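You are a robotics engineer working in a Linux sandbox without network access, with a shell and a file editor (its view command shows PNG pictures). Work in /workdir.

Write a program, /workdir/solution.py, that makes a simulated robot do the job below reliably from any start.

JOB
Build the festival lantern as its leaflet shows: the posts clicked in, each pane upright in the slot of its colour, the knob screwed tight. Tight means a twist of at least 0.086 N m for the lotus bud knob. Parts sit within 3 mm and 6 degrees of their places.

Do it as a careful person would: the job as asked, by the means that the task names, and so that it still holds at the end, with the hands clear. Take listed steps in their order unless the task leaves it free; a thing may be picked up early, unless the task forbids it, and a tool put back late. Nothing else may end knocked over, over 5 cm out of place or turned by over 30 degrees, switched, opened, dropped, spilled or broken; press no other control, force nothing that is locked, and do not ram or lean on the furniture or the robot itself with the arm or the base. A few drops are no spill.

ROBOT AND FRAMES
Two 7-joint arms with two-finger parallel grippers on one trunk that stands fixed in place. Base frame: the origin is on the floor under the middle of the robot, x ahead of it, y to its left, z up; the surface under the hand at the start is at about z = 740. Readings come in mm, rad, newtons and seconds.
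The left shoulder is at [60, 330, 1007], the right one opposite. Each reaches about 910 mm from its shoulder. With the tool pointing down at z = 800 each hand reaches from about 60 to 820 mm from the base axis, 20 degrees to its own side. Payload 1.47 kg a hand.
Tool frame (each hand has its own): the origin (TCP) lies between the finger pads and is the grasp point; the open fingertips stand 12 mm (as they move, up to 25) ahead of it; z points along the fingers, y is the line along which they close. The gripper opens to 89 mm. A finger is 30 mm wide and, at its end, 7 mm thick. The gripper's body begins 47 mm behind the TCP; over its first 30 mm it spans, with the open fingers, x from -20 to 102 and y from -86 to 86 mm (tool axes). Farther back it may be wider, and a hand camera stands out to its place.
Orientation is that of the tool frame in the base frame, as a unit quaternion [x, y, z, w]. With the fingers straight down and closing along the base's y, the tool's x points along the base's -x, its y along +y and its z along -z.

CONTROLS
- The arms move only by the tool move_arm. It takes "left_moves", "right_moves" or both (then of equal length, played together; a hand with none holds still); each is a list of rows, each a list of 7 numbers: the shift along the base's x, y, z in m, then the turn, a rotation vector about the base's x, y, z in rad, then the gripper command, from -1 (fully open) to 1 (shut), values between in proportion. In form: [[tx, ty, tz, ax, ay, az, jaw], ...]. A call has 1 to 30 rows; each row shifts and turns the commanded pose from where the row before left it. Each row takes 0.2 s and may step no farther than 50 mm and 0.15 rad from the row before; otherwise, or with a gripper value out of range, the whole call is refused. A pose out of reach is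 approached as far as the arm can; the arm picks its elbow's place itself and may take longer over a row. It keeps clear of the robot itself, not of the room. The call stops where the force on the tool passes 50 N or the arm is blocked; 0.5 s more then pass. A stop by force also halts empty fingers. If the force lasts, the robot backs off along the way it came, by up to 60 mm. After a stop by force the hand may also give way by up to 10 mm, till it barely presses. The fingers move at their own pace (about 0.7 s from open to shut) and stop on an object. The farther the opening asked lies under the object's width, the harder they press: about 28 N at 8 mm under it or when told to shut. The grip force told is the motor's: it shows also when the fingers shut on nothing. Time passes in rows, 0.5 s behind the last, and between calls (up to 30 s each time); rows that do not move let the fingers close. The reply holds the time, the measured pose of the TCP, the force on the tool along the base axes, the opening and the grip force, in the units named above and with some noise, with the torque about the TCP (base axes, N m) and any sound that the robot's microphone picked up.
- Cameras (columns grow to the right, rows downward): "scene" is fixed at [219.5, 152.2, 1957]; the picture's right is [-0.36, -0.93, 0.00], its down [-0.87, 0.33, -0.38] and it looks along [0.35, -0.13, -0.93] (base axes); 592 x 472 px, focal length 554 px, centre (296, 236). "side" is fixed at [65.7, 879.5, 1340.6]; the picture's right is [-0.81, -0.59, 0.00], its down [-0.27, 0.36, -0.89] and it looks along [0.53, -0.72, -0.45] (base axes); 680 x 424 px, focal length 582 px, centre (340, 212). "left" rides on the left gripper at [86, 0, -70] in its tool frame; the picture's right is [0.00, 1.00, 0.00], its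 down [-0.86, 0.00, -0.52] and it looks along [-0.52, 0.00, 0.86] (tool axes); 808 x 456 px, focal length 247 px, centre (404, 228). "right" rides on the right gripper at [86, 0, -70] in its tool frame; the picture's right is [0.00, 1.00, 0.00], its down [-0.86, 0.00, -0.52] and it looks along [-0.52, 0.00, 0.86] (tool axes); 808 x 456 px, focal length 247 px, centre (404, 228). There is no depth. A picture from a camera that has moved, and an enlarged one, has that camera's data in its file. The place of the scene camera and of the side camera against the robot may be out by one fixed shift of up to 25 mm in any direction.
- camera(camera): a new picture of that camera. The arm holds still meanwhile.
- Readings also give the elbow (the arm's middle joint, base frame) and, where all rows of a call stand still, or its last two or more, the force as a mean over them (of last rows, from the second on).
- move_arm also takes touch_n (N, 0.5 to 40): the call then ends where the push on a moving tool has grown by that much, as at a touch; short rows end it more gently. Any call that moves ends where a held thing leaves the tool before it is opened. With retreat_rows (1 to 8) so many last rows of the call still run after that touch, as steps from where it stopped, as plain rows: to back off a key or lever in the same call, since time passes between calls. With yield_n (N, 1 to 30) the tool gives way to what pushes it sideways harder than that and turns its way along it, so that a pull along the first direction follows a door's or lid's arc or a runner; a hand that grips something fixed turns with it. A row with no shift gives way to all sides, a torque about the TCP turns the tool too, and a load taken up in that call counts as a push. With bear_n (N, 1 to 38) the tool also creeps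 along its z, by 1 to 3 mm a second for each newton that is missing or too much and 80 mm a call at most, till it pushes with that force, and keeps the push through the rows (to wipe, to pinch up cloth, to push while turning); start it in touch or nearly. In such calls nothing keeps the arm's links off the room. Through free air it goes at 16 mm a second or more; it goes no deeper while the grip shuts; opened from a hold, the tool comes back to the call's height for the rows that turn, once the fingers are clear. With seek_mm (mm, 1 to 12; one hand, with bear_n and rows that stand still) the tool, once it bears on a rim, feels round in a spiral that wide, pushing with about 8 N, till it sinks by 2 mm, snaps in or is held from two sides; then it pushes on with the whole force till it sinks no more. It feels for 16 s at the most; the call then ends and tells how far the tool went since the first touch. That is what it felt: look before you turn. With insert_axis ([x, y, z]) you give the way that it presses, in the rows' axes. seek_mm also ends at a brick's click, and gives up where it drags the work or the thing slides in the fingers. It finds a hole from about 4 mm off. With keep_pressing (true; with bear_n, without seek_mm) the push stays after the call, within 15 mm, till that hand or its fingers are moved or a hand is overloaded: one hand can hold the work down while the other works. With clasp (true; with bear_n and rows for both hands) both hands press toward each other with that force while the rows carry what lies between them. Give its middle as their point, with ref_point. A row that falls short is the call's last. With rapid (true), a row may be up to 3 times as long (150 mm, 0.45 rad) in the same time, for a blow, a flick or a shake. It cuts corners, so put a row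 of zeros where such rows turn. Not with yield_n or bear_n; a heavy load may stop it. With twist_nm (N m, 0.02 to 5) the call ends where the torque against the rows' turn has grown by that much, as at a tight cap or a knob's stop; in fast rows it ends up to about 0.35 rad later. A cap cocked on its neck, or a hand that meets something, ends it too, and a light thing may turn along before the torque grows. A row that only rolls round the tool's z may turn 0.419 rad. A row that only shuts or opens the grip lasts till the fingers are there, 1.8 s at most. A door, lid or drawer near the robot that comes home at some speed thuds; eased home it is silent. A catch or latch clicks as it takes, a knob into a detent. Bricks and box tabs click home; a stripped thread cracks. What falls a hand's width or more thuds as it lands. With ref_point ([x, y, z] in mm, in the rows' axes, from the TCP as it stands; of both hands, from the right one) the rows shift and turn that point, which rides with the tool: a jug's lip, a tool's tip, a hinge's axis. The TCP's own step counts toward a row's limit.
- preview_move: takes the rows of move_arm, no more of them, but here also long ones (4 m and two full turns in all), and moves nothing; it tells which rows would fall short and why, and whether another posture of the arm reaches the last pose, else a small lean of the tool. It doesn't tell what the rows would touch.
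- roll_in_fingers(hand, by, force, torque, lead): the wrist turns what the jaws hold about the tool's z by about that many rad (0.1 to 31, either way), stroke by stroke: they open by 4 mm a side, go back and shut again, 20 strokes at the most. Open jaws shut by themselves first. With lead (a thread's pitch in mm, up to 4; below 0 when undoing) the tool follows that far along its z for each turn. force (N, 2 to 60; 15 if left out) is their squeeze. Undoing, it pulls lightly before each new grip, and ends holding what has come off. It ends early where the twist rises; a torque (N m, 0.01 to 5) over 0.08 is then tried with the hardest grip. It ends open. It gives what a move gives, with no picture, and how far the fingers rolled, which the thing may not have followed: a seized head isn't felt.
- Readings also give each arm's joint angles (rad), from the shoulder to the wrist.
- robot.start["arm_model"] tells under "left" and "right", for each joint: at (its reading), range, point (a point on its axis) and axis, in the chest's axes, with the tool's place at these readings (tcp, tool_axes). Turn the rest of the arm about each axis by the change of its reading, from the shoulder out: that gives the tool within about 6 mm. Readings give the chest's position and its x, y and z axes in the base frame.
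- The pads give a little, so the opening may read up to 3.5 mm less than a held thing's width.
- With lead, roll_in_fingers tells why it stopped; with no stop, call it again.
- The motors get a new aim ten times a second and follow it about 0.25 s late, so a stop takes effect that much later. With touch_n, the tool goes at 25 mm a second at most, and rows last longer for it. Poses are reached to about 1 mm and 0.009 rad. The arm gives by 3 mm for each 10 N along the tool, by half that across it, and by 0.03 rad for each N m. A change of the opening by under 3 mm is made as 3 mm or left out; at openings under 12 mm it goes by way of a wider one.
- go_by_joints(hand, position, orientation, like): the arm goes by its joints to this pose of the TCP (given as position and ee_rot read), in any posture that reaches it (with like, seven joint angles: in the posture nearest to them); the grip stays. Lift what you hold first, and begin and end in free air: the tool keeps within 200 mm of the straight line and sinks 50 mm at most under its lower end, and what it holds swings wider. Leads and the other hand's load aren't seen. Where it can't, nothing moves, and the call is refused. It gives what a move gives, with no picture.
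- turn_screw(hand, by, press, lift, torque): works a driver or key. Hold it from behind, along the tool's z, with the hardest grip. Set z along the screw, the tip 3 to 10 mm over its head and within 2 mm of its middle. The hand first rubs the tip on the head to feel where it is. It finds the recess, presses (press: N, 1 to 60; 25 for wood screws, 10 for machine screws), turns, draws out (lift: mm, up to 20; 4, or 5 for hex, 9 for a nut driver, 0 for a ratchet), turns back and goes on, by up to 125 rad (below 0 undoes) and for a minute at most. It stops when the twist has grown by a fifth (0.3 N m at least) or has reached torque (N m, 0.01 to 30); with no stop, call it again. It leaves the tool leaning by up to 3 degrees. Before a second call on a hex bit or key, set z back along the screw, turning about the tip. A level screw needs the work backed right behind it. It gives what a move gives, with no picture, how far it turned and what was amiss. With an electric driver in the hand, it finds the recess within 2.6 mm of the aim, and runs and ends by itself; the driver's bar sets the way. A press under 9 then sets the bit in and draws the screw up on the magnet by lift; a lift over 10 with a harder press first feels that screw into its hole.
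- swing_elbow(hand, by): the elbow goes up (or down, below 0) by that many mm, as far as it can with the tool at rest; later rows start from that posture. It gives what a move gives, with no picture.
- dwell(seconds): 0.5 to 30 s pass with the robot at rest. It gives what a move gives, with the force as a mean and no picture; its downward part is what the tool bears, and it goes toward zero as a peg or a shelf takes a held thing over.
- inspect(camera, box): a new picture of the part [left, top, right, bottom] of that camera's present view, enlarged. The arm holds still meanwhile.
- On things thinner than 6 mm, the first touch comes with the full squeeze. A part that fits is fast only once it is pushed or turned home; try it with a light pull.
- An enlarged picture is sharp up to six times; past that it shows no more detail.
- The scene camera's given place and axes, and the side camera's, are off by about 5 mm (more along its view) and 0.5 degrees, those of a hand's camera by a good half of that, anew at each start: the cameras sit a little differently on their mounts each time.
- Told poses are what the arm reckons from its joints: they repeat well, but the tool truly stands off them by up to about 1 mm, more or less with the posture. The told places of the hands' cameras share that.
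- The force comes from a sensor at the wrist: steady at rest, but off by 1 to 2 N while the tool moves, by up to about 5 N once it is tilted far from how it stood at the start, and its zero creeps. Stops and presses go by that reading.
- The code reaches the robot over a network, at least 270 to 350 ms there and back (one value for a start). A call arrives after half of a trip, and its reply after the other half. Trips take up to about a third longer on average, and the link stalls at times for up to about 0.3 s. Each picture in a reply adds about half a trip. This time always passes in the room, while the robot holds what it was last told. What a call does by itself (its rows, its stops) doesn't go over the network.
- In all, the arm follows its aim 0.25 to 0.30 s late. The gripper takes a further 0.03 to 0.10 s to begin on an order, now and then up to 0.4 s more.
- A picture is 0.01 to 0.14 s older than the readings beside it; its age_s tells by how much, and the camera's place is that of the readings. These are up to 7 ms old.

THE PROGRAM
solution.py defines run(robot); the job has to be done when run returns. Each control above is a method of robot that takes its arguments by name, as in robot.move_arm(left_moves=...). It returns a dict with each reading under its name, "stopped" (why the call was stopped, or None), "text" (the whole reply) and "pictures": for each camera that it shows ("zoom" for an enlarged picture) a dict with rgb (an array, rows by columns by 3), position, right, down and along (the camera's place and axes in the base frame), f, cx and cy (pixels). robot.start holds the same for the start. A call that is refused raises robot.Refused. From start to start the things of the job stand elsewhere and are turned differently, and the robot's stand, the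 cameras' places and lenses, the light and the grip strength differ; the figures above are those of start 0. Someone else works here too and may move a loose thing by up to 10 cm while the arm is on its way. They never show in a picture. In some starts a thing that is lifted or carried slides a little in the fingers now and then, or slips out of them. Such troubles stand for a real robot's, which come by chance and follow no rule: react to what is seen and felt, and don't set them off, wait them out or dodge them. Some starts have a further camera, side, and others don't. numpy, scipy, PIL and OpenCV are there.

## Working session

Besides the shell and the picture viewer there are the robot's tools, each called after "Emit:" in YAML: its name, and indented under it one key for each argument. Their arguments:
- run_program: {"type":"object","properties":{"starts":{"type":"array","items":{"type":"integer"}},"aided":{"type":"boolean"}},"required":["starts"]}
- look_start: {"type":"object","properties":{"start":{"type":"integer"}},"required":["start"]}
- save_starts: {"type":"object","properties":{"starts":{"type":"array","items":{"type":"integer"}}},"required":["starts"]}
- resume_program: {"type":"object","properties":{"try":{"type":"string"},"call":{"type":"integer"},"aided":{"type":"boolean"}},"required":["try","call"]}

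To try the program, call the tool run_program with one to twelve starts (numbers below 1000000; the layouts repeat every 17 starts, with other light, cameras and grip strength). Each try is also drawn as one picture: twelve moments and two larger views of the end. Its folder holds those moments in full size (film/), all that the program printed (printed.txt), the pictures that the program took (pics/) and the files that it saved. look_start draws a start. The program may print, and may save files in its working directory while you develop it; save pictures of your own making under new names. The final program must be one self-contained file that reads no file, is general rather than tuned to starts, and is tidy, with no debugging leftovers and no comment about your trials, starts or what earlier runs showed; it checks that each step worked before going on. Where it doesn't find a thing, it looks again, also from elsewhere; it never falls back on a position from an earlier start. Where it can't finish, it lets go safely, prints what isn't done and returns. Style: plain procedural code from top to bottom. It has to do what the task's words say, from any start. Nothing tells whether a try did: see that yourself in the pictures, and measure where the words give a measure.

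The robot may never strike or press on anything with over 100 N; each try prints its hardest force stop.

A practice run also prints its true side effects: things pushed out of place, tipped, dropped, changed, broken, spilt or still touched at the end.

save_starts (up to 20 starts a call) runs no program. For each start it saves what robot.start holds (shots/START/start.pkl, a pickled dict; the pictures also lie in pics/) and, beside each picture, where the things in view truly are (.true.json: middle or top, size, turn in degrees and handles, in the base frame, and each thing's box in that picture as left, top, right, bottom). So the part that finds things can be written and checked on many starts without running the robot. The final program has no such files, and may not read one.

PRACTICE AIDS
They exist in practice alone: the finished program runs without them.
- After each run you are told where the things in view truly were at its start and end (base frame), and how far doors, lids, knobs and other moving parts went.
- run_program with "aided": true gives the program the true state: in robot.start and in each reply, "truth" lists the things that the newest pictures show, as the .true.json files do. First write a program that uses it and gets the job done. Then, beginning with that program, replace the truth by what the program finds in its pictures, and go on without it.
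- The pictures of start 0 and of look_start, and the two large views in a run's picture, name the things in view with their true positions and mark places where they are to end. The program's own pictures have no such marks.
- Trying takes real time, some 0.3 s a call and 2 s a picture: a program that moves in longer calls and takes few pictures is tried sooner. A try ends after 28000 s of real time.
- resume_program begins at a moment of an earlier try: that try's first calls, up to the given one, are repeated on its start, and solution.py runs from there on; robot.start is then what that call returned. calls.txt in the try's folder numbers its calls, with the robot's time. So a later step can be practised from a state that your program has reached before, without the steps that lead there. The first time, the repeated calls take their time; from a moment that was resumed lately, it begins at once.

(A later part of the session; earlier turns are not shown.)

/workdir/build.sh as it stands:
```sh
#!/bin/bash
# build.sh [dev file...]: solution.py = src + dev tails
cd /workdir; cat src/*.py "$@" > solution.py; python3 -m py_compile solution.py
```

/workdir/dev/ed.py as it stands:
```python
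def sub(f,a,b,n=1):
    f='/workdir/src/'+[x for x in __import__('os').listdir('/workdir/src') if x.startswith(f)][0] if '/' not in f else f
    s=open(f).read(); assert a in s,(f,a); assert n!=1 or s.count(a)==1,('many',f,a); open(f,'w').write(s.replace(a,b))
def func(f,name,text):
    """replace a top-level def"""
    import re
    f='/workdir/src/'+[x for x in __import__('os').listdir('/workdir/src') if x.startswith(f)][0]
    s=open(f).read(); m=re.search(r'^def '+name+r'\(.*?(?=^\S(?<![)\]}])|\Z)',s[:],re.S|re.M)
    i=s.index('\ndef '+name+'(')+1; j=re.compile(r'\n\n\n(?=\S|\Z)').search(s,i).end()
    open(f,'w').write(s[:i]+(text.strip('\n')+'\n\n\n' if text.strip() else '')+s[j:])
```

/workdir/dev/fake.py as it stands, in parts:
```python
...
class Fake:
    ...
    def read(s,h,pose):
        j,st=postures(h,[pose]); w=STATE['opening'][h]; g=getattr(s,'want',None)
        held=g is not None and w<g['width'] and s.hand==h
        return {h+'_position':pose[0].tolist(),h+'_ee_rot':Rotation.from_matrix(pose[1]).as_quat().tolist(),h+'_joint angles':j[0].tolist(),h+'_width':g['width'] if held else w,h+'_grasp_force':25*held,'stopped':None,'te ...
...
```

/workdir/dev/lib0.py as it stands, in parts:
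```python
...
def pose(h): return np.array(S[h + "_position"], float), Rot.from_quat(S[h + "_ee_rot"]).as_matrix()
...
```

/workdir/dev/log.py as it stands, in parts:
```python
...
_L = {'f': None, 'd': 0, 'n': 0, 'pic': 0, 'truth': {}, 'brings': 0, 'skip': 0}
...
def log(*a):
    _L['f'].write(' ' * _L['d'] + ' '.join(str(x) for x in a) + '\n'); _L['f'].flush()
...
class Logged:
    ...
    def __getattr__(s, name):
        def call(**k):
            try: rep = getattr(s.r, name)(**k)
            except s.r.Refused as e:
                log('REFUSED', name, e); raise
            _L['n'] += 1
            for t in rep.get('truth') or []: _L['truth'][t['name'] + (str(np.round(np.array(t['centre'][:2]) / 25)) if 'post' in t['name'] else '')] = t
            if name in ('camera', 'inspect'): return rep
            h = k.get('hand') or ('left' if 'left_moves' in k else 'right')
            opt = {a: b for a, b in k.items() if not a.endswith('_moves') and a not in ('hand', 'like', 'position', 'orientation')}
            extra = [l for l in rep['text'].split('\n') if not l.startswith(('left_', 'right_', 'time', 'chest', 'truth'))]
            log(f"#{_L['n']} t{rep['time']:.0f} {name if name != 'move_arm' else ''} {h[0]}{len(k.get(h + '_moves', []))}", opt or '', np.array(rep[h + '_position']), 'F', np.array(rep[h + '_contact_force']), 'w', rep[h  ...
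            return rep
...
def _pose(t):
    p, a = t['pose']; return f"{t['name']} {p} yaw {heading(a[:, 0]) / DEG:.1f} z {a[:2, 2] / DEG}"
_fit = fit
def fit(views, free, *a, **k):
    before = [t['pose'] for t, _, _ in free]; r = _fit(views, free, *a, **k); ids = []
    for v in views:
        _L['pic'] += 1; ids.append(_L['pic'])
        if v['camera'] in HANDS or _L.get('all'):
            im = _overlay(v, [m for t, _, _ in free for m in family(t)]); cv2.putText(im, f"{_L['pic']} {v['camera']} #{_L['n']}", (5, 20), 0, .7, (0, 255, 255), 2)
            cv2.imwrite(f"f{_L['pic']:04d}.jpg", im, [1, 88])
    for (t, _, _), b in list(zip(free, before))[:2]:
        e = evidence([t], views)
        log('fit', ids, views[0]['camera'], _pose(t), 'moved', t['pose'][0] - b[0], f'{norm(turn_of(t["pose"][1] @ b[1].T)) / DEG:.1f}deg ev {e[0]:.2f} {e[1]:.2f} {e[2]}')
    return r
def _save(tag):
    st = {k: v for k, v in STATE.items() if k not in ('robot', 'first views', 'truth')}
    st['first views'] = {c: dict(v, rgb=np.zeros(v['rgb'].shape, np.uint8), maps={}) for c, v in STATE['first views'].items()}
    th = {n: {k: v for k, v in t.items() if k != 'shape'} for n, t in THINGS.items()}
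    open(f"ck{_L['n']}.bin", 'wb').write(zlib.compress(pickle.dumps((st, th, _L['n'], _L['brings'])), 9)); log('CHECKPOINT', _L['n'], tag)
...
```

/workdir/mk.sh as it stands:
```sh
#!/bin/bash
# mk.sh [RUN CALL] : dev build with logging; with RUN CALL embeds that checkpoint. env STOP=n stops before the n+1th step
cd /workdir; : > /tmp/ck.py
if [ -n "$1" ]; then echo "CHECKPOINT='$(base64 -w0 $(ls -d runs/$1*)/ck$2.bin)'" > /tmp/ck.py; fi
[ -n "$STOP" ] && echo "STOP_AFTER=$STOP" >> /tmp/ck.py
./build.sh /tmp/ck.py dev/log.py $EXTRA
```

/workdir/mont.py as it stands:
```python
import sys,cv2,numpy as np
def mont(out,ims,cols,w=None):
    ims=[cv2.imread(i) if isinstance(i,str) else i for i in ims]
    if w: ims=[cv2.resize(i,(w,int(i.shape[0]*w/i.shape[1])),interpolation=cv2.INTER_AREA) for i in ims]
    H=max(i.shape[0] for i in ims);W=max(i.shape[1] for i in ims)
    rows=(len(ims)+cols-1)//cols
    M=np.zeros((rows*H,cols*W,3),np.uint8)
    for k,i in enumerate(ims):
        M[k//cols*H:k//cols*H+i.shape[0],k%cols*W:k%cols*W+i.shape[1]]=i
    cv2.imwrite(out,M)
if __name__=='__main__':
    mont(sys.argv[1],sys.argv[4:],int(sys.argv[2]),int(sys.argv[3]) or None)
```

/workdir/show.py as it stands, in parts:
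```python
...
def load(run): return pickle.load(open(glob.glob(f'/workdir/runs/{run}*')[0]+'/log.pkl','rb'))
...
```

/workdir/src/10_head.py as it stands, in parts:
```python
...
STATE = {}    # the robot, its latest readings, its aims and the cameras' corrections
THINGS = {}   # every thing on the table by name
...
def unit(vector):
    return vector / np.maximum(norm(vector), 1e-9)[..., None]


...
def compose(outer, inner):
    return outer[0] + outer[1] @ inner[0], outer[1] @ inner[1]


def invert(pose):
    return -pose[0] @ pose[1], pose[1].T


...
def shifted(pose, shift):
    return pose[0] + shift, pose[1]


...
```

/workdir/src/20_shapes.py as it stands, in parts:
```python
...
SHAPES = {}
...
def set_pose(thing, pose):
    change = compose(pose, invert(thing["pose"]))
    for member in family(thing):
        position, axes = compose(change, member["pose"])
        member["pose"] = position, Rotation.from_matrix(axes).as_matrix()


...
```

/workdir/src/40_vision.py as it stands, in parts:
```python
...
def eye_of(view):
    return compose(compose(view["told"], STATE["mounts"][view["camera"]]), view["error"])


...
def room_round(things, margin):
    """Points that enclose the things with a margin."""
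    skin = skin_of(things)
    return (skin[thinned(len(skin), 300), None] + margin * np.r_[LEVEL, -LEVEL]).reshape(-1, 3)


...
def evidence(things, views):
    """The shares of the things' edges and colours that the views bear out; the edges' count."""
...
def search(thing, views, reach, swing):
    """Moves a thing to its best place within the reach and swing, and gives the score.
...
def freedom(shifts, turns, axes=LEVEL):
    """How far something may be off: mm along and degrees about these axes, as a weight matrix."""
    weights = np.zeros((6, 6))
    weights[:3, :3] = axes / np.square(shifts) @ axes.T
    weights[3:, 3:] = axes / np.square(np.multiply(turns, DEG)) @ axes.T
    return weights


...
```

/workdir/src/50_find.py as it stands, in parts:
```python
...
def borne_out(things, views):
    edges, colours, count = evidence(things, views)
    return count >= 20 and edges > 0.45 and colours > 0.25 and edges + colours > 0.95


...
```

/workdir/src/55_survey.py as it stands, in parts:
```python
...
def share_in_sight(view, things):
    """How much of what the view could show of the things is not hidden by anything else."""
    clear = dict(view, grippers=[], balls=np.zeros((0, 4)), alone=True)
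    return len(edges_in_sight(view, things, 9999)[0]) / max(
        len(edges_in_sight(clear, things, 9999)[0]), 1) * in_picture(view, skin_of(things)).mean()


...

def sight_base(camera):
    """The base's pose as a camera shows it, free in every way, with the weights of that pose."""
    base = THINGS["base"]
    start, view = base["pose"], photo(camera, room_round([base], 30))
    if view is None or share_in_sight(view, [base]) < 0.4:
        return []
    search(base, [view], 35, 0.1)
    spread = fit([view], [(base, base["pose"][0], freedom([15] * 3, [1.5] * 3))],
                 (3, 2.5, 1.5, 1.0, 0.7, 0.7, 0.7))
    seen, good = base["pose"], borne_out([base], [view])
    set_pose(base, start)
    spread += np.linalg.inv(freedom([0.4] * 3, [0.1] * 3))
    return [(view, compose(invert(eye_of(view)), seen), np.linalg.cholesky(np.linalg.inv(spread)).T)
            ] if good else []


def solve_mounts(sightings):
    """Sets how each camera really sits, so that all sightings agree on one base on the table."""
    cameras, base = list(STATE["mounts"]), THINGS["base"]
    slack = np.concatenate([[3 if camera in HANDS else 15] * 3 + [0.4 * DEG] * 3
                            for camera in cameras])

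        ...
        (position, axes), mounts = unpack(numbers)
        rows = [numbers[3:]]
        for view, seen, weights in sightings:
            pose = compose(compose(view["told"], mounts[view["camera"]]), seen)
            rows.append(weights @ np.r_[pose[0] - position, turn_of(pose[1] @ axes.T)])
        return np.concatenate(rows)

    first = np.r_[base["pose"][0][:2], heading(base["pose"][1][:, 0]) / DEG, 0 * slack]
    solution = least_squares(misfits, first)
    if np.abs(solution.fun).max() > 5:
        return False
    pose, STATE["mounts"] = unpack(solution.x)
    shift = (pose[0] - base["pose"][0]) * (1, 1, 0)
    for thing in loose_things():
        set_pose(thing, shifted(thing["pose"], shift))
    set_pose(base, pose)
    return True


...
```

```bash
cd /workdir && python3 mont.py v/a.png 2 640 runs/007_start6/f0013.jpg runs/007_start6/f0017.jpg runs/007_start6/f0036.jpg runs/007_start6/f0018.jpg; grep "right base\|left base" runs/007_start6/log.txt | tail -16 | cut -c1-130; ls runs/007_start6/pics | head -30 | tr '\n' ' '
```

```text
  fit [31] left base [589.3  57.3 743.3] yaw -17.8 z [-0.4 -0.4] moved [-0.2 -0.3  3.2] 0.5deg ev 0.92 0.70 400
  fit [32] left base [587.1  59.  743.1] yaw -17.7 z [ 0.2 -0.3] moved [-0.2 -0.4  2.9] 0.4deg ev 0.96 0.70 400
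  fit [33] left base [587.8  58.1 743.1] yaw -17.8 z [0.2 0.2] moved [0.6 0.6 2.9] 0.3deg ev 0.91 0.76 400
  fit [34] left base [589.   58.4 743.3] yaw -17.8 z [ 0.3 -0.4] moved [ 0.4 -0.1  3.1] 0.5deg ev 0.93 0.74 400
  fit [35] right base [586.7  58.6 735.9] yaw -18.0 z [-0.3 -0. ] moved [-2.4  1.  -4.3] 0.3deg ev 0.89 0.78 400
  fit [36] right base [590.4  55.2 738.8] yaw -18.4 z [-2.1 -0.5] moved [-0.   0.3 -1.4] 2.2deg ev 0.67 0.70 400
  fit [37] right base [590.3  53.6 736. ] yaw -17.9 z [-0.1  0.1] moved [ 0.8  0.1 -4.2] 0.2deg ev 0.93 0.69 400
  fit [38] right base [586.2  54.1 735.9] yaw -17.9 z [-0. -0.] moved [-0.2  0.6 -4.3] 0.1deg ev 0.94 0.72 400
  fit [50] left base [589.1  57.3 743.2] yaw -17.8 z [-0.4 -0.4] moved [-0.4 -0.2  3. ] 0.5deg ev 0.93 0.69 400
  fit [51] left base [587.1  58.9 743.3] yaw -17.7 z [ 0.3 -0.2] moved [-0.1 -0.   3.1] 0.4deg ev 0.95 0.69 400
  fit [52] left base [587.7  58.4 743.1] yaw -17.8 z [0.2 0.1] moved [ 0.5 -0.1  2.9] 0.2deg ev 0.88 0.74 400
  fit [53] left base [589.2  58.2 742.9] yaw -17.8 z [ 0.2 -0.3] moved [ 0.7 -0.2  2.7] 0.4deg ev 0.93 0.75 400
  fit [54] right base [586.7  58.2 735.8] yaw -18.0 z [-0.3 -0.1] moved [-1.4  0.7 -4.3] 0.3deg ev 0.90 0.78 400
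  fit [55] right base [589.9  55.3 738.1] yaw -18.4 z [-2.3 -0.1] moved [ 0.5  0.5 -2.1] 2.3deg ev 0.67 0.69 400
  fit [56] right base [590.3  53.6 736.3] yaw -17.9 z [-0.  0.] moved [-0.1  0.2 -3.9] 0.1deg ev 0.95 0.70 400
  fit [57] right base [587.2  53.8 738.6] yaw -18.1 z [-1.8  0.8] moved [ 0.   0.4 -1.6] 1.9deg ev 0.71 0.69 400
000_left.json 000_left.png 000_right.json 000_right.png 000_scene.json 000_scene.png 000_side.json 000_side.png 004_scene.json 004_scene.png 005_zoom.json 005_zoom.png 006_zoom.json 006_zoom.png 007_zoom.json 007_zoom.png 009_zoom.json 009_zoom.png 010_zoom.json 010_zoom.png 011_zoom.json 011_zoom.png 012_zoom.json 012_zoom.png 014_zoom.json 014_zoom.png 015_zoom.json 015_zoom.png 017_zoom.json 017_zoom.png 
```

View /workdir/v/a.png

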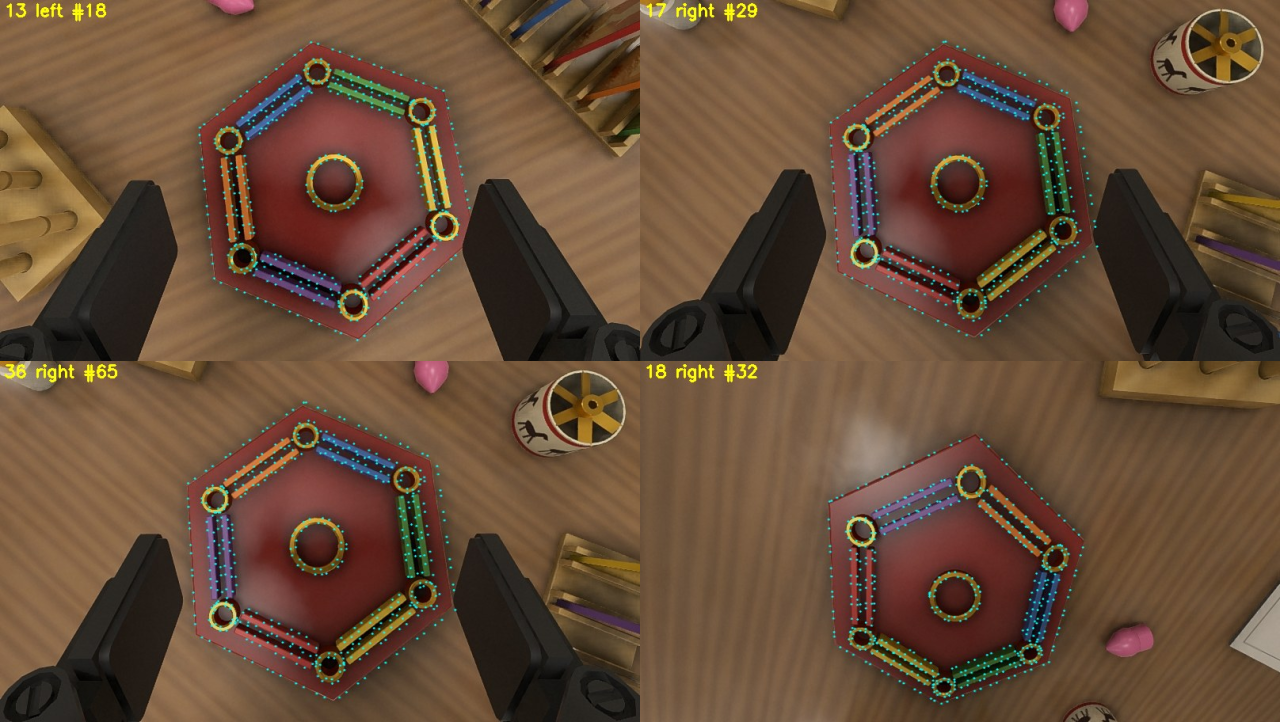

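```bash
cd /workdir && cat > /tmp/e.py <<'E'
exec(open('/workdir/dev/ed.py').read())
func('55','sight_base','''
def sight_base(camera):
    """The base's pose as a camera shows it, free in every way, with the weights of that pose."""
    base = THINGS["base"]
    start, view = base["pose"], photo(camera, room_round([base], 30))
    if view is None or share_in_sight(view, [base]) < 0.4:
        return []
    search(base, [view], 35, 0.1)
    found, best, sighting = base["pose"], 0.0, []
    for depth in span(8 if camera in HANDS else 24, 4 if camera in HANDS else 12):
        set_pose(base, shifted(found, depth * unit(found[0] - view["told"][0])))
        spread = fit([view], [(base, base["pose"][0], freedom([15] * 3, [1.0] * 3))],
                     (3, 2.5, 1.5, 1.0, 0.7, 0.7, 0.7))
        spread += np.linalg.inv(freedom([0.4] * 3, [0.1] * 3))
        share = evidence([base], [view])[0]
        if share > best and borne_out([base], [view]):
            best, sighting = share, [(view, compose(invert(eye_of(view)), base["pose"]),
                                      np.linalg.cholesky(np.linalg.inv(spread)).T)]
    set_pose(base, start)
    return sighting
''')
sub('55','''    solution = least_squares(misfits, first)
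    if np.abs(solution.fun).max() > 5:
        return False
''','''    solution = least_squares(misfits, first, loss="soft_l1", f_scale=2)
    if (np.abs(solution.fun[len(slack):]).reshape(-1, 6).max(1) > 5).sum() > 2:
        return False
''')
sub('/workdir/dev/log.py','''def fit(views, free, *a, **k):
''','''_photo = photo
def photo(*a):
    v = _photo(*a)
    if v: v['call'] = _L['n']
    return v
def _snap(views, extra):
    st = {k: v for k, v in STATE.items() if k not in ('robot', 'first views', 'truth')}
    th = {n: {k: v for k, v in t.items() if k != 'shape'} for n, t in THINGS.items()}
    vs = [{k: x for k, x in v.items() if k not in ('rgb', 'maps')} for v in views]
    with open('snaps.bin', 'ab') as f: pickle.dump((_L['pic'] + 1, zlib.compress(pickle.dumps((st, th, vs, extra)))), f)
def fit(views, free, *a, **k):
    if _L.get('mute'): return _fit(views, free, *a, **k)
    _snap(views, ([(t['name'], p, w) for t, p, w in free], a))
''')
sub('/workdir/dev/log.py','''def _save(tag):''','''_sight = sight_base
def sight_base(c):
    _L['mute'] = 1; r = _sight(c); _L['mute'] = 0
    for v, seen, w in r: log('sight', c, _pose({'name': 'base', 'pose': compose(v['told'], seen)}))
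    return r
_solve = solve_mounts
def solve_mounts(s):
    r = _solve(s); log('solved', _pose(THINGS['base']))
    for v, seen, w in s: log('  resid', v['camera'], _pose({'name': '', 'pose': compose(compose(v['told'], STATE['mounts'][v['camera']]), seen)}))
    return r
def _save(tag):''')
sub('/workdir/dev/log.py',"'chest', 'truth'))]","'chest', 'truth', 'left joints', 'right joints'))]")
E
python3 /tmp/e.py && cat >> dev/off.py <<'E'
import zlib
def snap(run,fid):
    """state just before fit number fid of a run -> views, free, args"""
    d=glob.glob(f'/workdir/runs/{run}*')[0]; f=open(d+'/snaps.bin','rb')
    while True:
        k,b=pickle.load(f)
        if k>fid: break
        last=b
        if k==fid: break
    st,th,vs,(free,a)=pickle.loads(zlib.decompress(last)); STATE.clear(); STATE.update(st); THINGS.clear()
    for n,t in th.items(): THINGS[n]=dict(t,shape=SHAPES[t['kind']])
    for v in vs:
        p=glob.glob(f"{d}/pics/{v['call']:03d}_*.png")[0]; v['rgb']=cv2.imread(p)[:,:,::-1].astype(np.float32)*STATE['gains'].get(v['camera'],1); v['maps']={}
    return vs,[(THINGS[n],p,w) for n,p,w in free],a
E
./mk.sh; ls runs/007_start6/pics | sed -n '9,12p'; grep -n "" runs/007_start6/calls.txt | head -5
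```

```text
004_scene.json
004_scene.png
005_zoom.json
005_zoom.png
1:1 4.7 s go_by_joints
2:2 8.5 s go_by_joints
3:3 8.9 s camera
4:4 11.0 s inspect
5:5 12.9 s inspect
```

Emit:
run_program:
  starts: [6]

```text
start 6: the program ran to its end; ended at 762 s after 501 calls; force stops 0; side effects: lantern pane2 is still touched; picture: runs/008_start6/film.png
truly, at the start (base frame, mm): lantern base middle [589.0, 57.0, 756.0], turned -78.0 degrees; lantern lamp middle [566.0, 324.0, 790.0], turned 18.0 degrees; shadow drum middle [776.0, -39.0, 768.0], turned 29.0 degrees; carp pane middle [600.0, -161.0, 805.0], turned -75.0 degrees; star pane middle [702.0, -134.0, 805.0], turned -75.0 degrees; lotus pane middle [532.0, -178.0, 805.0], turned -75.0 degrees; moon pane middle [634.0, -152.0, 805.0], turned -75.0 degrees; hare pane middle [566.0, -170.0, 805.0], turned -75.0 degrees; drum pane middle [668.0, -143.0, 805.0], turned -75.0 degrees; top frame middle [606.0, 500.0, 772.0], turned 131.0 degrees; lantern roof middle [717.0, -413.0, 762.0], turned -78.0 degrees; lantern post middle [637.0, 274.0, 813.0], turned -72.0 degrees; lantern post middle [675.0, 286.0, 813.0], turned -72.0 degrees; lantern post middle [713.0, 299.0, 813.0], turned -72.0 degrees; lantern post middle [649.0, 236.0, 813.0], turned -72.0 degrees; lantern post middle [687.0, 248.0, 813.0], turned -72.0 degrees
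truly, at the end (base frame, mm): lantern base middle [496.0, 28.0, 756.0], turned -80.0 degrees; lantern lamp middle [497.0, 28.0, 808.0], turned -9.0 degrees; shadow drum middle [497.0, 28.0, 822.0], turned 14.0 degrees; carp pane middle [599.0, -161.0, 805.0], turned -75.0 degrees; star pane middle [469.0, -37.0, 960.0], turned 160.0 degrees; lotus pane middle [540.0, -26.0, 817.0], turned -140.0 degrees; moon pane middle [565.0, 40.0, 817.0], turned -80.0 degrees; hare pane middle [517.0, 87.0, 817.0], turned 160.0 degrees; drum pane middle [666.0, -144.0, 805.0], turned -75.0 degrees; top frame middle [606.0, 500.0, 772.0], turned 131.0 degrees; lantern roof middle [717.0, -413.0, 762.0], turned -78.0 degrees; lantern post middle [572.0, 1.0, 826.0], turned -90.0 degrees; lantern post middle [558.0, 79.0, 826.0], turned -66.0 degrees; lantern post middle [483.0, 107.0, 826.0], turned -66.0 degrees; lantern post middle [510.0, -51.0, 826.0], turned -94.0 degrees; lantern post middle [435.0, -24.0, 826.0], turned -109.0 degrees
survey ok #2-38 80s; stand_knob FAILED #38-52 30s;  lamp ok #52-83 44s;  drum ok #83-107 36s; slide_base ok #107-121 29s;  post 2 ok #121-161 59s;  post 1 ok #161-188 37s;  post 4 ok #188-222 42s;  post 3 ok #222-249 38s;  post 6 ok #249-280 42s;  post 5 ok #280-311 41s;  pane 2 ok #311-338 50s;  pane 4 ok #338-367 44s;  pane 1 ok #367-397 43s;  pane 6 FAILED #397-501 137s; Not done: the yellow pane and what follows.
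cpu 86s calls 501 time 762
```

```bash
cd /workdir/runs/008_start6 && grep -v "travel" log.txt | sed -n '/sight/,/CHECKPOINT 52/p' | grep -v "^ *#[123][0-9] " | cut -c1-170 | sed -n '11,90p'; tail -4 log.txt
```

```text
  solved base [588.7  56.8 740. ] yaw -17.8 z [0. 0.]
    resid scene  [589.2  57.  740.1] yaw -17.8 z [-0.1 -0. ]
    resid side  [589.   57.  740.2] yaw -17.7 z [ 0. -0.]
    resid left  [588.4  57.3 739.8] yaw -17.8 z [0.1 0.2]
    resid left  [588.6  56.9 740.4] yaw -17.8 z [ 0.2 -0.1]
    resid left  [589.2  57.3 740.1] yaw -17.8 z [-0.1  0. ]
    resid left  [588.6  57.1 739.9] yaw -17.8 z [-0.2 -0.1]
    resid right  [589.3  56.3 740.3] yaw -17.9 z [-0.5 -0. ]
    resid right  [588.7  56.1 739.9] yaw -17.7 z [0.1 0.1]
    resid right  [588.4  56.2 739.6] yaw -17.8 z [-0.3  0.2]
    resid right  [588.8  56.6 739.9] yaw -17.9 z [-0.3 -0. ]
 < calibrate True (11s)
 fit [10] scene leaflet [865.8 305.4 739.9] yaw 0.0 z [-0.1  0. ] moved [-0.7  0.9 -0.1] 0.1deg ev 0.91 0.67 400
 fit [11] scene base [588.4  57.4 740. ] yaw -17.3 z [0. 0.] moved [ 1.2 -0.9  0. ] 0.4deg ev 0.79 0.65 400
 fit [12] scene roof [ 717.3 -412.4  740. ] yaw 42.1 z [-0.  0.] moved [-1.   1.2  0. ] 0.0deg ev 0.95 0.87 400
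 fit [13] scene frame [605.1 500.1 740. ] yaw 11.5 z [-0. -0.] moved [ 0.1 -0.9 -0. ] 0.1deg ev 0.77 0.66 400
 fit [14] scene rack [ 617.8 -155.5  740. ] yaw -75.5 z [0. 0.] moved [ 0.3 -0.1 -0. ] 0.6deg ev 0.65 0.34 311
 fit [15] scene block [679.9 267.4 740. ] yaw 18.2 z [-0. -0.] moved [-0.8 -0.5 -0. ] 0.1deg ev 0.68 0.51 294
 fit [16] scene drum [776.7 -38.4 740. ] yaw -0.0 z [ 0. -0.] moved [-0.7  1.   0. ] 0.0deg ev 0.69 0.45 400
 fit [17] scene lamp [565.7 324.4 740. ] yaw 0.0 z [ 0. -0.] moved [0.9 0.4 0. ] 0.0deg ev 0.85 0.58 233
 fit [18] scene knob [771.2  75.1 752. ] yaw -145.6 z [-47.2 -32.3] moved [ 0.8  1.2 -0. ] 1.4deg ev 0.87 0.79 121
 > read_colours
  fit [19] scene rack [ 618.  -155.4  740.2] yaw -75.3 z [-0. -0.] moved [0.5 1.4 0. ] 0.0deg ev 0.87 0.46 309
  fit [20] side rack [ 616.6 -151.3  740.2] yaw -76.8 z [0.1 0. ] moved [-1.4  4.2  0. ] 1.6deg ev 0.62 0.52 383
  fit [21, 22] scene pane 1 [ 532.9 -172.   745.8] yaw -76.5 z [-0.1 -1.5] moved [ 1.6 -0.7 -0.5] 1.6deg ev 0.57 0.63 324
  fit [21, 22] scene pane 2 [ 564.5 -161.4  746.8] yaw -76.7 z [ 0.6 -0.6] moved [-1.   1.9  0.6] 0.8deg ev 0.58 0.58 332
  fit [23] scene base [588.6  56.9 740. ] yaw -17.8 z [-0.  0.] moved [-0.1  0.1  0. ] 0.0deg ev 0.94 0.75 400
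 < read_colours None 
< survey True (26s)
CHECKPOINT 38 stand_knob 
> stand_knob
 > bring knob [@None @None]
  fit [24] scene leaflet [865.5 305.5 739.9] yaw 0.0 z [-0.1  0. ] moved [-0.3  0.1 -0.1] 0.1deg ev 0.92 0.67 400
  fit [25] scene base [588.4  57.3 740. ] yaw -17.4 z [0. 0.] moved [ 1.2 -0.9  0. ] 0.5deg ev 0.79 0.63 400
  fit [26] scene roof [ 717.3 -412.4  740. ] yaw 42.1 z [-0.  0.] moved [-0.9  0.8  0. ] 0.0deg ev 0.96 0.86 400
  fit [27] scene frame [604.7 499.9 740. ] yaw 11.5 z [-0. -0.] moved [ 1.1 -0.8  0. ] 0.1deg ev 0.76 0.65 400
  fit [28] scene rack [ 617.  -154.2  740. ] yaw -74.8 z [-0.  0.] moved [ 0.5 -0.2 -0. ] 0.3deg ev 0.66 0.33 305
  fit [29] scene block [679.9 267.4 740. ] yaw 18.2 z [-0. -0.] moved [-0.8 -0.7 -0. ] 0.1deg ev 0.67 0.51 294
  fit [30] scene drum [776.7 -38.3 740. ] yaw -0.0 z [ 0. -0.] moved [-0.7  0.9  0. ] 0.0deg ev 0.70 0.45 400
  fit [31] scene lamp [565.5 324.2 740. ] yaw 0.0 z [ 0. -0.] moved [1.1 1.1 0. ] 0.0deg ev 0.85 0.58 233
  fit [32] scene knob [771.1  75.  752. ] yaw -145.5 z [-47.1 -32.4] moved [ 0.9  1.7 -0. ] 1.8deg ev 0.92 0.79 121
  > find_lost
  < find_lost True 
  > plan_move knob [@None @None]
  < plan_move [@None left grip-30/26.6 3.14 2.62] 
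  > take knob left grip-30/26.6 3.14
   > grasp knob left grip-30/26.6 3.14
     #40 t99  l19  [701.7  27.6 803.2] F [ 0.  -0.8  0.8] w 44.6 0.1  
    > look_at knob left
     > find_again knob left view:left
      fit [33] left knob [771.7  75.9 751.7] yaw -145.1 z [-46.9 -32.7] moved [ 0.5  0.8 -0.3] 0.5deg ev 0.81 0.87 118
     < find_again True 
    < look_at True 
    #42 t101  l1  [707.5  31.6 801. ] F [-0.3 -1.1  0.1] w 44.6 0.1  
    #43 t104  l2 {'touch_n': 6} [747.3  59.6 768.6] F [ 1.7 -1.4  0.5] w 44.6 0.0 stopped in row 2 (left hand): the force on the tool changed by as much as was asked; the
    > let_go left 44.60
     #44 t106  l1  [747.1  58.5 768.8] F [ 1.1 -1.3  0.5] w 44.6 0.0  
     #45 t107  l2  [702.5  28.1 804.9] F [ 0.2 -0.4  0.4] w 44.6 0.0  
    < let_go True 
   < grasp False 
  < take False 
  fit [34] scene leaflet [865.6 305.5 739.9] yaw 0.0 z [-0.1  0. ] moved [-0.2  0.1 -0.1] 0.1deg ev 0.92 0.67 400
  fit [35] scene roof [ 717.  -412.1  740. ] yaw 42.1 z [-0.  0.] moved [ 0.2 -0.2  0. ] 0.0deg ev 0.96 0.87 400
  fit [36] scene frame [604.7 500.  740. ] yaw 11.4 z [-0. -0.] moved [ 1.  -0.8  0. ] 0.0deg ev 0.76 0.65 400
  fit [37] scene block [679.9 267.3 740. ] yaw 18.4 z [-0. -0.] moved [-0.9 -0.8 -0. ] 0.1deg ev 0.62 0.49 293
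  fit [38] scene drum [776.4 -37.7 740. ] yaw -0.0 z [-0.  0.] moved [-1.   0.2  0. ] 0.0deg ev 0.69 0.47 400
  fit [39] scene lamp [565.7 324.6 740. ] yaw 0.0 z [ 0. -0.] moved [1.4 0.2 0. ] 0.0deg ev 0.85 0.58 233
  > find_lost
  < find_lost True 
  > plan_move knob [@None @None]
  < plan_move [@None left grip-30/26.6 3.14 2.62] 
  > take knob left grip-30/26.6 3.14
   > grasp knob left grip-30/26.6 3.14
     #47 t110  l2  [703.1  27.9 803. ] F [-0.1 -0.6  0.3] w 44.6 0.0  
    > look_at knob left
     > find_again knob left view:left
      fit [40] left knob [771.5  75.8 751.7] yaw -145.2 z [-46.9 -32.6] moved [-0.1 -0.1 -0.3] 0.1deg ev 0.82 0.87 118
     < find_again True 
    < look_at True 
    #49 t111  l1  [706.8  30.2 800.9] F [-0.2 -0.5  0.3] w 44.6 0.0  
mount scene [4.4 6.  8. ] [-0.3  0.1  0. ]
mount right [-1.1 -1.8 -4.9] [-0.2  0.1 -0.1]
mount left [ 0.8 -1.   2.9] [0.1 0.1 0.1]
mount side [-9.2  9.   2.5] [-0.   0.5  0.3]
```

```bash
cd /workdir/runs/008_start6 && sed -n '/CHECKPOINT 397/,$p' log.txt | grep -v "travel\|fit \[[0-9]*\] scene" | cut -c1-170 | head -75
```

```text
CHECKPOINT 397 bring pane 6
> bring pane 6 [@base]
 > find_lost
 < find_lost True 
 > plan_move pane 6 [@base]
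 < plan_move [@base right grip0/5 3.14 0.00] 
 > take pane 6 right grip0/5 3.14
  > grasp pane 6 right grip0/5 3.14
    #399 t630  r11  [ 703.9 -137.4  923.8] F [ 0.1  0.6 -0.6] w 16.8 0.1  
   > look_at pane 6 right
    > find_again rack right view:right
     fit [263] right rack [ 615.4 -156.6  739.6] yaw -75.1 z [-0.2 -0. ] moved [-0.2 -0.5 -0.4] 0.2deg ev 0.83 0.41 388
    < find_again True 
    fit [264] right pane 6 [ 700.9 -134.9  745.4] yaw -75.4 z [ 0.  -0.1] moved [0.  1.8 0. ] 0.8deg ev 1.00 0.78 219
   < look_at True 
   #401 t632  r1  [ 701.7 -135.3  919.3] F [-0.1  0.8 -0.5] w 16.8 0.0  
   #402 t635  r2 {'touch_n': 6} [ 700.1 -134.4  858.8] F [ 0.2  0.7 -0.4] w 16.8 0.1  
   #403 t636  r1 {'touch_n': 6} [ 701.3 -135.3  859.3] F [-0.4  0.4 -0.5] w 16.8 0.1  
   #404 t637  r1 {'touch_n': 6} [ 700.3 -135.2  858.9] F [-0.2  0.5 -0.7] w 16.8 0.0  
   #405 t639  r1  [ 700.6 -135.5  858.8] F [ 0.3  0.9 -0.5] w 5.0 25.7  
  < grasp True 
  #406 t640  r1 {'touch_n': 15} [ 700.2 -134.9  884.3] F [-0.1  0.7 -0.6] w 5.0 26.5  
 < take True 
 > put pane 6 @base
   #407 t648  r28  [ 474.3  -37.7 1015.9] F [ 0.   0.4 -0.4] w 5.0 26.9  
  > look_at_joint pane 6 @base False
   fit [265, 266, 267] right pane 6 [474.1 -39.  904.2] yaw 160.7 z [0.6 0.1] moved [-0.1 -0.3  1.7] 0.5deg ev 0.84 0.65 417
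   fit [265, 266, 267] right base [497.3  27.8 739.8] yaw -19.7 z [ 0. -0.] moved [-0.6  0.2 -0.2] 0.1deg ev 0.91 0.59 981
  < look_at_joint True 
  > line_up pane 6 @base 3.14
   #411 t651  r1  [ 474.2  -36.7 1016.1] F [ 0.2  0.5 -0.5] w 5.0 26.5  
   #412 t652  r1  [ 472.9  -35.8 1016. ] F [ 0.   0.5 -0.6] w 5.0 26.5  
   #413 t658  r4 {'touch_n': 5} [473.3 -36.4 884.9] F [ 0.1  0.8 -0.2] w 5.0 26.5  
   > look_at_joint pane 6 @base True
    fit [268, 269] right pane 6 [476.1 -36.7 773.2] yaw 160.5 z [-0.8 -0.7] moved [ 1.4 -0.3 -0. ] 0.7deg ev 0.96 0.42 74
    fit [268, 269] right base [497.4  27.1 739.9] yaw -19.7 z [ 0.1 -0.1] moved [ 0.1 -0.7 -0.1] 0.1deg ev 0.88 0.70 416
   < look_at_joint True 
   #416 t661  r1  [472.6 -36.7 885. ] F [ 0.1  0.6 -0.6] w 5.0 27.0  
   > look_at_joint pane 6 @base True
    fit [270, 271] right pane 6 [474.9 -36.4 773.5] yaw 160.6 z [-0.4 -0.9] moved [1.3 1.9 0.2] 0.9deg ev 0.92 0.43 111
    fit [270, 271] right base [497.1  27.3 739.8] yaw -19.6 z [ 0.1 -0.1] moved [-0.2  0.2 -0.2] 0.1deg ev 0.90 0.71 422
   < look_at_joint True 
   #419 t663  r1  [472.7 -36.2 885.4] F [-0.1  0.7 -0.8] w 5.0 26.4  
   > look_at_joint pane 6 @base True
    fit [272, 273] right pane 6 [474.4 -38.2 773.9] yaw 160.6 z [-0.1  0.1] moved [ 0.2 -0.4 -0. ] 0.1deg ev 0.93 0.43 111
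    fit [272, 273] right base [497.2  27.5 739.8] yaw -19.6 z [ 0.1 -0.1] moved [ 0.1  0.1 -0.2] 0.1deg ev 0.90 0.67 444
   < look_at_joint True 
   #422 t665  r1  [472.8 -36.7 885.5] F [-0.1  0.5 -0.6] w 5.0 26.5  
   > look_at_joint pane 6 @base True
    fit [274, 275] right pane 6 [474.7 -38.6 774. ] yaw 160.1 z [0.  0.1] moved [0.2 0.1 0. ] 0.1deg ev 0.94 0.42 109
    fit [274, 275] right base [497.4  27.3 739.8] yaw -19.6 z [ 0.1 -0.1] moved [ 0.2 -0.1 -0.2] 0.1deg ev 0.87 0.70 430
   < look_at_joint True 
   #425 t668  r1  [471.6 -36.5 884.3] F [-0.1  0.9 -0.8] w 5.0 26.6  
  < line_up True 
  > lower pane 6 @base 3.14
   #426 t669  r8 {'touch_n': 4} [472.5 -36.6 883.9] F [-0.3  1.  -0.7] w 5.0 26.8 stopped in row 3 (right hand): the force on the tool changed by as much as was asked; th
  < lower None 
  #427 t671  r4  [ 472.1  -36.4 1014.5] F [-0.1  1.3 -0.8] w 5.0 26.6  
   #428 t672  r2  [ 472.6  -36.5 1014.3] F [-0.1  0.8 -0.6] w 5.0 26.3  
  > look_at_joint pane 6 @base False
   fit [276, 277, 278] right pane 6 [475.7 -38.9 902.9] yaw 160.3 z [-0.8  0.6] moved [ 1.8 -1.3  0.1] 1.4deg ev 0.68 0.65 483
   fit [276, 277, 278] right base [497.5  27.6 739.9] yaw -19.8 z [ 0. -0.] moved [ 0.1  0.3 -0.1] 0.6deg ev 0.91 0.60 970
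  < look_at_joint True 
  > line_up pane 6 @base 3.14
   #432 t676  r1  [ 472.6  -36.5 1014.2] F [ 0.2  0.7 -0.6] w 5.0 26.9  
   #433 t682  r4 {'touch_n': 5} [472.6 -35.8 885.1] F [1.  0.5 0. ] w 5.0 26.4  
   > look_at_joint pane 6 @base True
    fit [279, 280] right pane 6 [473.6 -36.7 773.8] yaw 160.3 z [ 0.6 -0.4] moved [-0.5  1.   0.1] 0.9deg ev 0.89 0.40 121
    fit [279, 280] right base [497.2  27.3 739.8] yaw -19.6 z [ 0.1 -0.1] moved [-0.3 -0.4 -0.2] 0.2deg ev 0.90 0.69 441
   < look_at_joint True 
   #436 t684  r1  [471.8 -36.7 884.9] F [ 0.9  0.8 -0.8] w 5.0 25.9  
   > look_at_joint pane 6 @base True
    fit [281, 282] right pane 6 [473.  -37.5 773.7] yaw 160.3 z [ 0.5 -0.5] moved [-0.2 -0.1  0.2] 0.2deg ev 0.90 0.42 108
    fit [281, 282] right base [497.1  27.3 739.7] yaw -19.6 z [ 0.1 -0.1] moved [-0.1  0.  -0.3] 0.2deg ev 0.90 0.72 408
   < look_at_joint True 
```

```bash
cd /workdir && R=runs/008_start6; python3 mont.py v/a.png 2 700 $R/f0265.jpg $R/f0274.jpg $R/f0275.jpg $R/f0033.jpg; sed -n '/CHECKPOINT 397/,$p' $R/log.txt | grep "stopped in\|right pane 6" | cut -c1-130 | tail -22
```

```text
   fit [276, 277, 278] right pane 6 [475.7 -38.9 902.9] yaw 160.3 z [-0.8  0.6] moved [ 1.8 -1.3  0.1] 1.4deg ev 0.68 0.65 483
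    fit [279, 280] right pane 6 [473.6 -36.7 773.8] yaw 160.3 z [ 0.6 -0.4] moved [-0.5  1.   0.1] 0.9deg ev 0.89 0.40 121
    fit [281, 282] right pane 6 [473.  -37.5 773.7] yaw 160.3 z [ 0.5 -0.5] moved [-0.2 -0.1  0.2] 0.2deg ev 0.90 0.42 108
    fit [283, 284] right pane 6 [474.1 -37.5 773.8] yaw 160.3 z [-0.1  0. ] moved [ 0.5  0.1 -0. ] 0.1deg ev 0.92 0.33 131
   #442 t689  r8 {'touch_n': 4} [472.3 -35.7 883.9] F [ 0.1  0.8 -0.7] w 5.0 26.4 stopped in row 3 (right hand): the force on the 
   fit [285, 286, 287] right pane 6 [474.3 -40.7 903. ] yaw 160.2 z [-0.9  1. ] moved [ 0.5 -1.3  0. ] 1.1deg ev 0.70 0.62 454
   #450 t699  r4 {'touch_n': 5} [471.9 -36.9 993.5] F [ 0.1  0.5 -0.5] w 5.0 26.4 stopped in row 1 (right hand): the force on the 
   fit [288, 289, 290] right pane 6 [473.4 -38.  903. ] yaw 160.6 z [-0.2  0. ] moved [-0.  -0.4  0. ] 0.3deg ev 0.71 0.65 427
    fit [291, 292] right pane 6 [473.2 -35.6 774.1] yaw 160.1 z [ 0.3 -1.2] moved [-0.8  2.   0.1] 1.5deg ev 0.94 0.41 109
    fit [293, 294] right pane 6 [473.7 -38.7 772.9] yaw 160.6 z [ 0.1 -0.1] moved [ 0.6 -0.2  0.2] 0.2deg ev 0.94 0.42 105
    fit [295, 296] right pane 6 [474.4 -38.2 774.1] yaw 160.5 z [0.1 0.1] moved [ 0.3 -0.5 -0.2] 0.2deg ev 0.94 0.39 125
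   #468 t720  r8 {'touch_n': 4} [472.5 -36.2 883.7] F [ 0.   0.8 -0.1] w 5.0 25.6 stopped in row 3 (right hand): the force on the 
   fit [297, 298, 299] right pane 6 [474.  -40.  902.8] yaw 160.5 z [-0.5  1. ] moved [ 0.7 -1.3  0.2] 1.2deg ev 0.69 0.65 438
    fit [300, 301] right pane 6 [474.1 -36.1 774.2] yaw 160.1 z [ 0.1 -1.3] moved [ 0.   1.8 -0. ] 1.0deg ev 0.93 0.40 105
    fit [302, 303] right pane 6 [473.3 -38.6 773. ] yaw 160.6 z [ 0.1 -0. ] moved [ 0.1 -0.4  0.4] 0.3deg ev 0.92 0.41 104
    fit [304, 305] right pane 6 [473.4 -38.2 773.3] yaw 160.6 z [0.2 0.2] moved [-0.1  0.1  0.1] 0.2deg ev 0.95 0.39 119
   #484 t740  r8 {'touch_n': 4} [471.8 -35.7 883.4] F [-0.2  0.3 -0.2] w 5.0 26.2 stopped in row 3 (right hand): the force on the 
   fit [306, 307, 308] right pane 6 [473.8 -38.2 902.3] yaw 159.5 z [-0.7  0.4] moved [ 0.5 -1.1 -0.5] 1.0deg ev 0.66 0.64 482
    fit [309, 310] right pane 6 [473.3 -36.5 773.4] yaw 160.6 z [ 0.4 -0.7] moved [-0.5  1.4  0.2] 0.9deg ev 0.92 0.41 107
    fit [311, 312] right pane 6 [474.7 -37.7 773.9] yaw 159.9 z [-0.2 -0.2] moved [ 0.3 -0.3 -0.2] 0.1deg ev 0.93 0.40 106
    fit [313, 314] right pane 6 [473.4 -37.7 773.7] yaw 160.5 z [ 0.1 -0.2] moved [0.5 0.4 0.1] 0.2deg ev 0.87 0.35 94
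   #500 t760  r8 {'touch_n': 4} [471.1 -36.6 883.6] F [0.  0.4 0.1] w 5.0 26.3 stopped in row 3 (right hand): the force on the too
```

View /workdir/v/a.png

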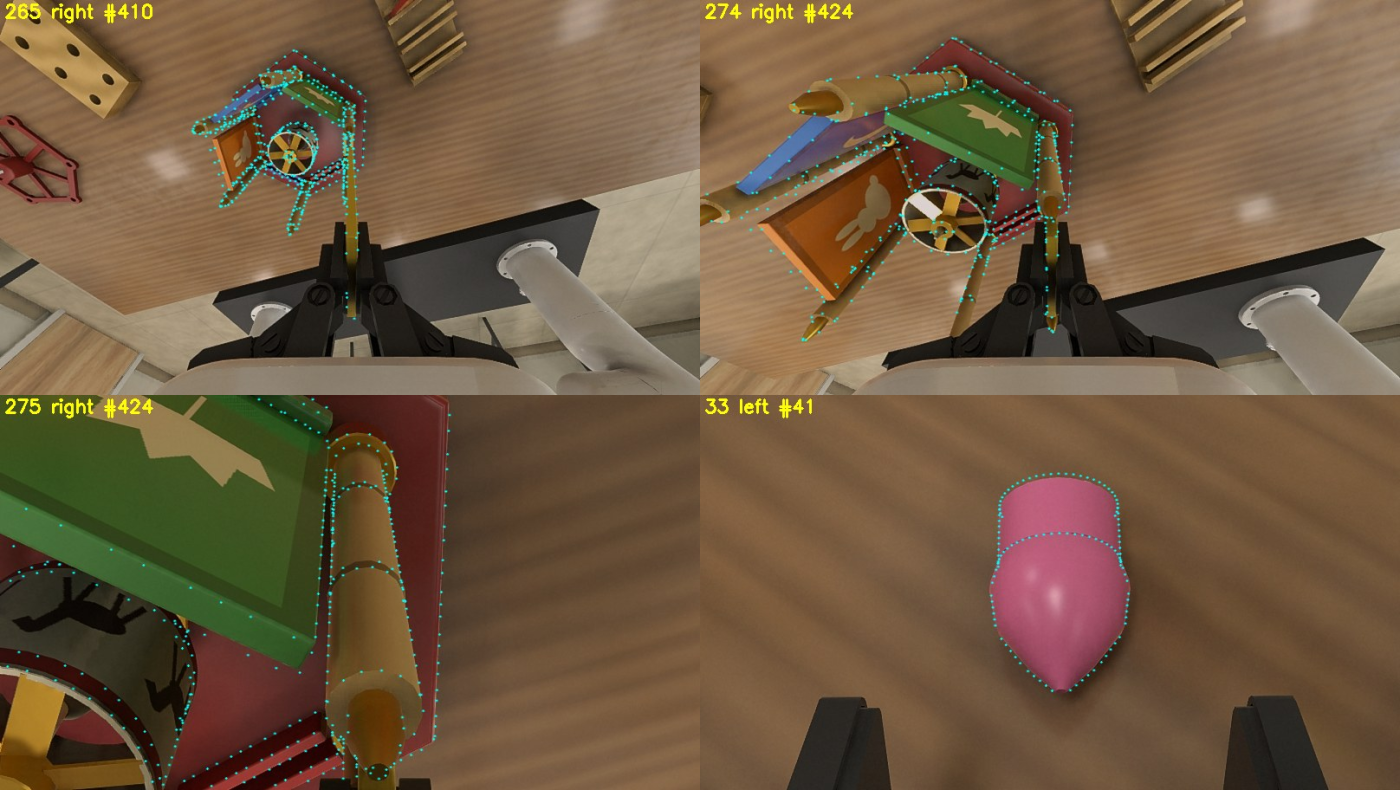

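```bash
cd /workdir/runs/008_start6 && sed -n '/CHECKPOINT 52/,/CHECKPOINT 397/p' log.txt | awk '/> lower/{p=1} /> let_go/{p=0} /^> bring/{print} /sits_right (True|False)/{print} p' | grep -v "^ *[<>] \(lower\|put\|press\|release\|travel\)" | sed 's/stopped in row \([0-9]*\).*/STOP\1/; s/{.touch_n.: \([0-9]*\)}/T\1/; s/^ *//' | cut -c1-110 | head -90
```

```text
> bring lamp [@base]
#80 t159  l6 T4 [586.9  58.2 797.5] F [ 0.  -0.1  0.8] w 29.0 21.6 STOP6
< sits_right True 
> bring drum [@lamp]
#104 t195  l10 T4 [588.2  57.  823.7] F [-0.1 -0.4  0.2] w 53.5 7.8  
< sits_right True 
> bring post 2 [@base] press
#149 t273  l9 T4 [571.2   0.5 877.9] F [ 0.2 -0.2  1. ] w 11.9 22.3 STOP9
#150 t274  l1  [571.9  -0.1 877.9] F [-0.9  0.3  6. ] w 11.9 22.9  
#151 t276  l1  [572.1  -0.1 877.8] F [-0.6 -0.5  9.7] w 11.9 22.8  
#152 t277  l1  [572.4  -0.4 877.5] F [ 0.4 -0.8 14.3] w 11.9 22.5  
#153 t278  l1  [571.    0.9 872.2] F [-0.1 -0.7 13.3] w 11.9 23.3  
#154 t279  l1  [571.4   0.2 870.4] F [-0.5 -0.3 15.9] w 11.9 22.9  
#155 t280  l1  [571.3   0.6 864.9] F [-0.5 -0.4 13.8] w 11.6 22.5  
#156 t281  l1  [572.5  -0.6 864.3] F [-0.5 -0.5 18.7] w 11.6 23.0  
#157 t282  l1  [570.6   0.5 857. ] F [ 1.9 -2.1 13.7] w 11.6 23.1  heard: snap
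#158 t283  l1  [570.7   0.4 857. ] F [ 1.  -0.7  1.1] w 11.6 22.5  
< sits_right True 
> bring post 1 [@base] press
#181 t316  l9 T4 [511.3 -51.7 877.2] F [ 0.2 -0.1  0.7] w 11.9 20.5 STOP9
#182 t317  l1  [512.1 -52.  877.1] F [-0.3 -0.2  5.8] w 11.9 20.1  
#183 t318  l1  [511.8 -52.9 876.8] F [ 0.   0.3 10.6] w 11.9 20.1  
#184 t320  l1  [512.1 -52.3 875.8] F [-1.7  1.  15.2] w 11.9 20.2  heard: snap
#185 t321  l1  [511.1 -51.7 876.1] F [ 1.6 -1.5 -0.1] w 11.9 20.8  
< sits_right True 
> bring post 4 [@base] press
#215 t359  l8 T4 [557.5  79.  877.4] F [ 0.2 -0.6  1.1] w 11.9 20.1 STOP8
#216 t360  l1  [558.4  78.5 877.2] F [-0.7 -0.3  6.3] w 11.9 20.3  
#217 t361  l1  [559.   77.8 877.2] F [-0.2 -0.1 11.2] w 11.9 19.7  
#218 t362  l1  [558.7  78.7 875.9] F [ 0.2 -0.7 14.5] w 11.9 19.7  heard: snap
#219 t363  l1  [557.5  79.1 875.9] F [ 2.1 -1.3 -0.4] w 11.9 19.5  
< sits_right True 
> bring post 3 [@base] press
#243 t398  l9 T4 [436.6 -24.4 877.4] F [-0.1 -0.2  1. ] w 11.9 20.5 STOP9
#244 t399  l1  [437.2 -25.2 877.2] F [0.  0.2 6.5] w 11.9 20.2  
#245 t400  l1  [436.6 -24.6 876.2] F [-2.1  1.3 11. ] w 11.9 19.9  heard: snap
#246 t401  l1  [436.2 -24.4 876.2] F [ 0.1 -0.6  0.4] w 11.9 20.3  
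< sits_right True 
> bring post 6 [@base] press
#273 t438  l9 T4 [483.5 105.7 878.4] F [ 0.5 -0.6  0.4] w 11.9 20.0 STOP9
#274 t440  l1  [484.6 105.4 878.2] F [-0.6 -0.2  6.5] w 11.9 19.6  
#275 t441  l1  [485.1 104.6 877.9] F [ 0.5 -0.8 11.8] w 11.9 20.1  
#276 t442  l1  [484.2 105.5 876.3] F [-1.2  0.7 13.5] w 11.9 21.0  heard: snap
#277 t443  l1  [482.8 106.2 874.1] F [-0.2 -1.1 -3.7] w 11.9 20.2  
< sits_right True 
> bring post 5 [@base] press
#305 t481  l9 T4 [422.1  54.6 877.3] F [ 0.1 -0.1  0.5] w 11.9 20.3 STOP9
#306 t482  l1  [423.1  54.7 877.3] F [-0.4 -0.1  6.8] w 11.9 20.2  
#307 t483  l1  [423.1  54.3 876.1] F [-1.2  1.1 11.4] w 11.9 19.6  heard: snap
#308 t484  l1  [421.5  54.8 876.1] F [-0.2 -0.9  0.6] w 11.9 20.0  
< sits_right True 
> bring pane 2 [@base]
#335 t534  r8 T4 [520.5  94.2 872.3] F [-0.1  1.1  0. ] w 5.0 26.5 STOP8
< sits_right True 
> bring pane 4 [@base]
#364 t579  r8 T4 [565.3  39.6 871.1] F [-0.1  0.6 -0.3] w 5.0 26.3 STOP8
< sits_right True 
> bring pane 1 [@base]
#394 t622  r8 T4 [540.5 -24.8 871.3] F [-0.5  1.5 -0.5] w 5.0 26.1 STOP8
< sits_right True 
```

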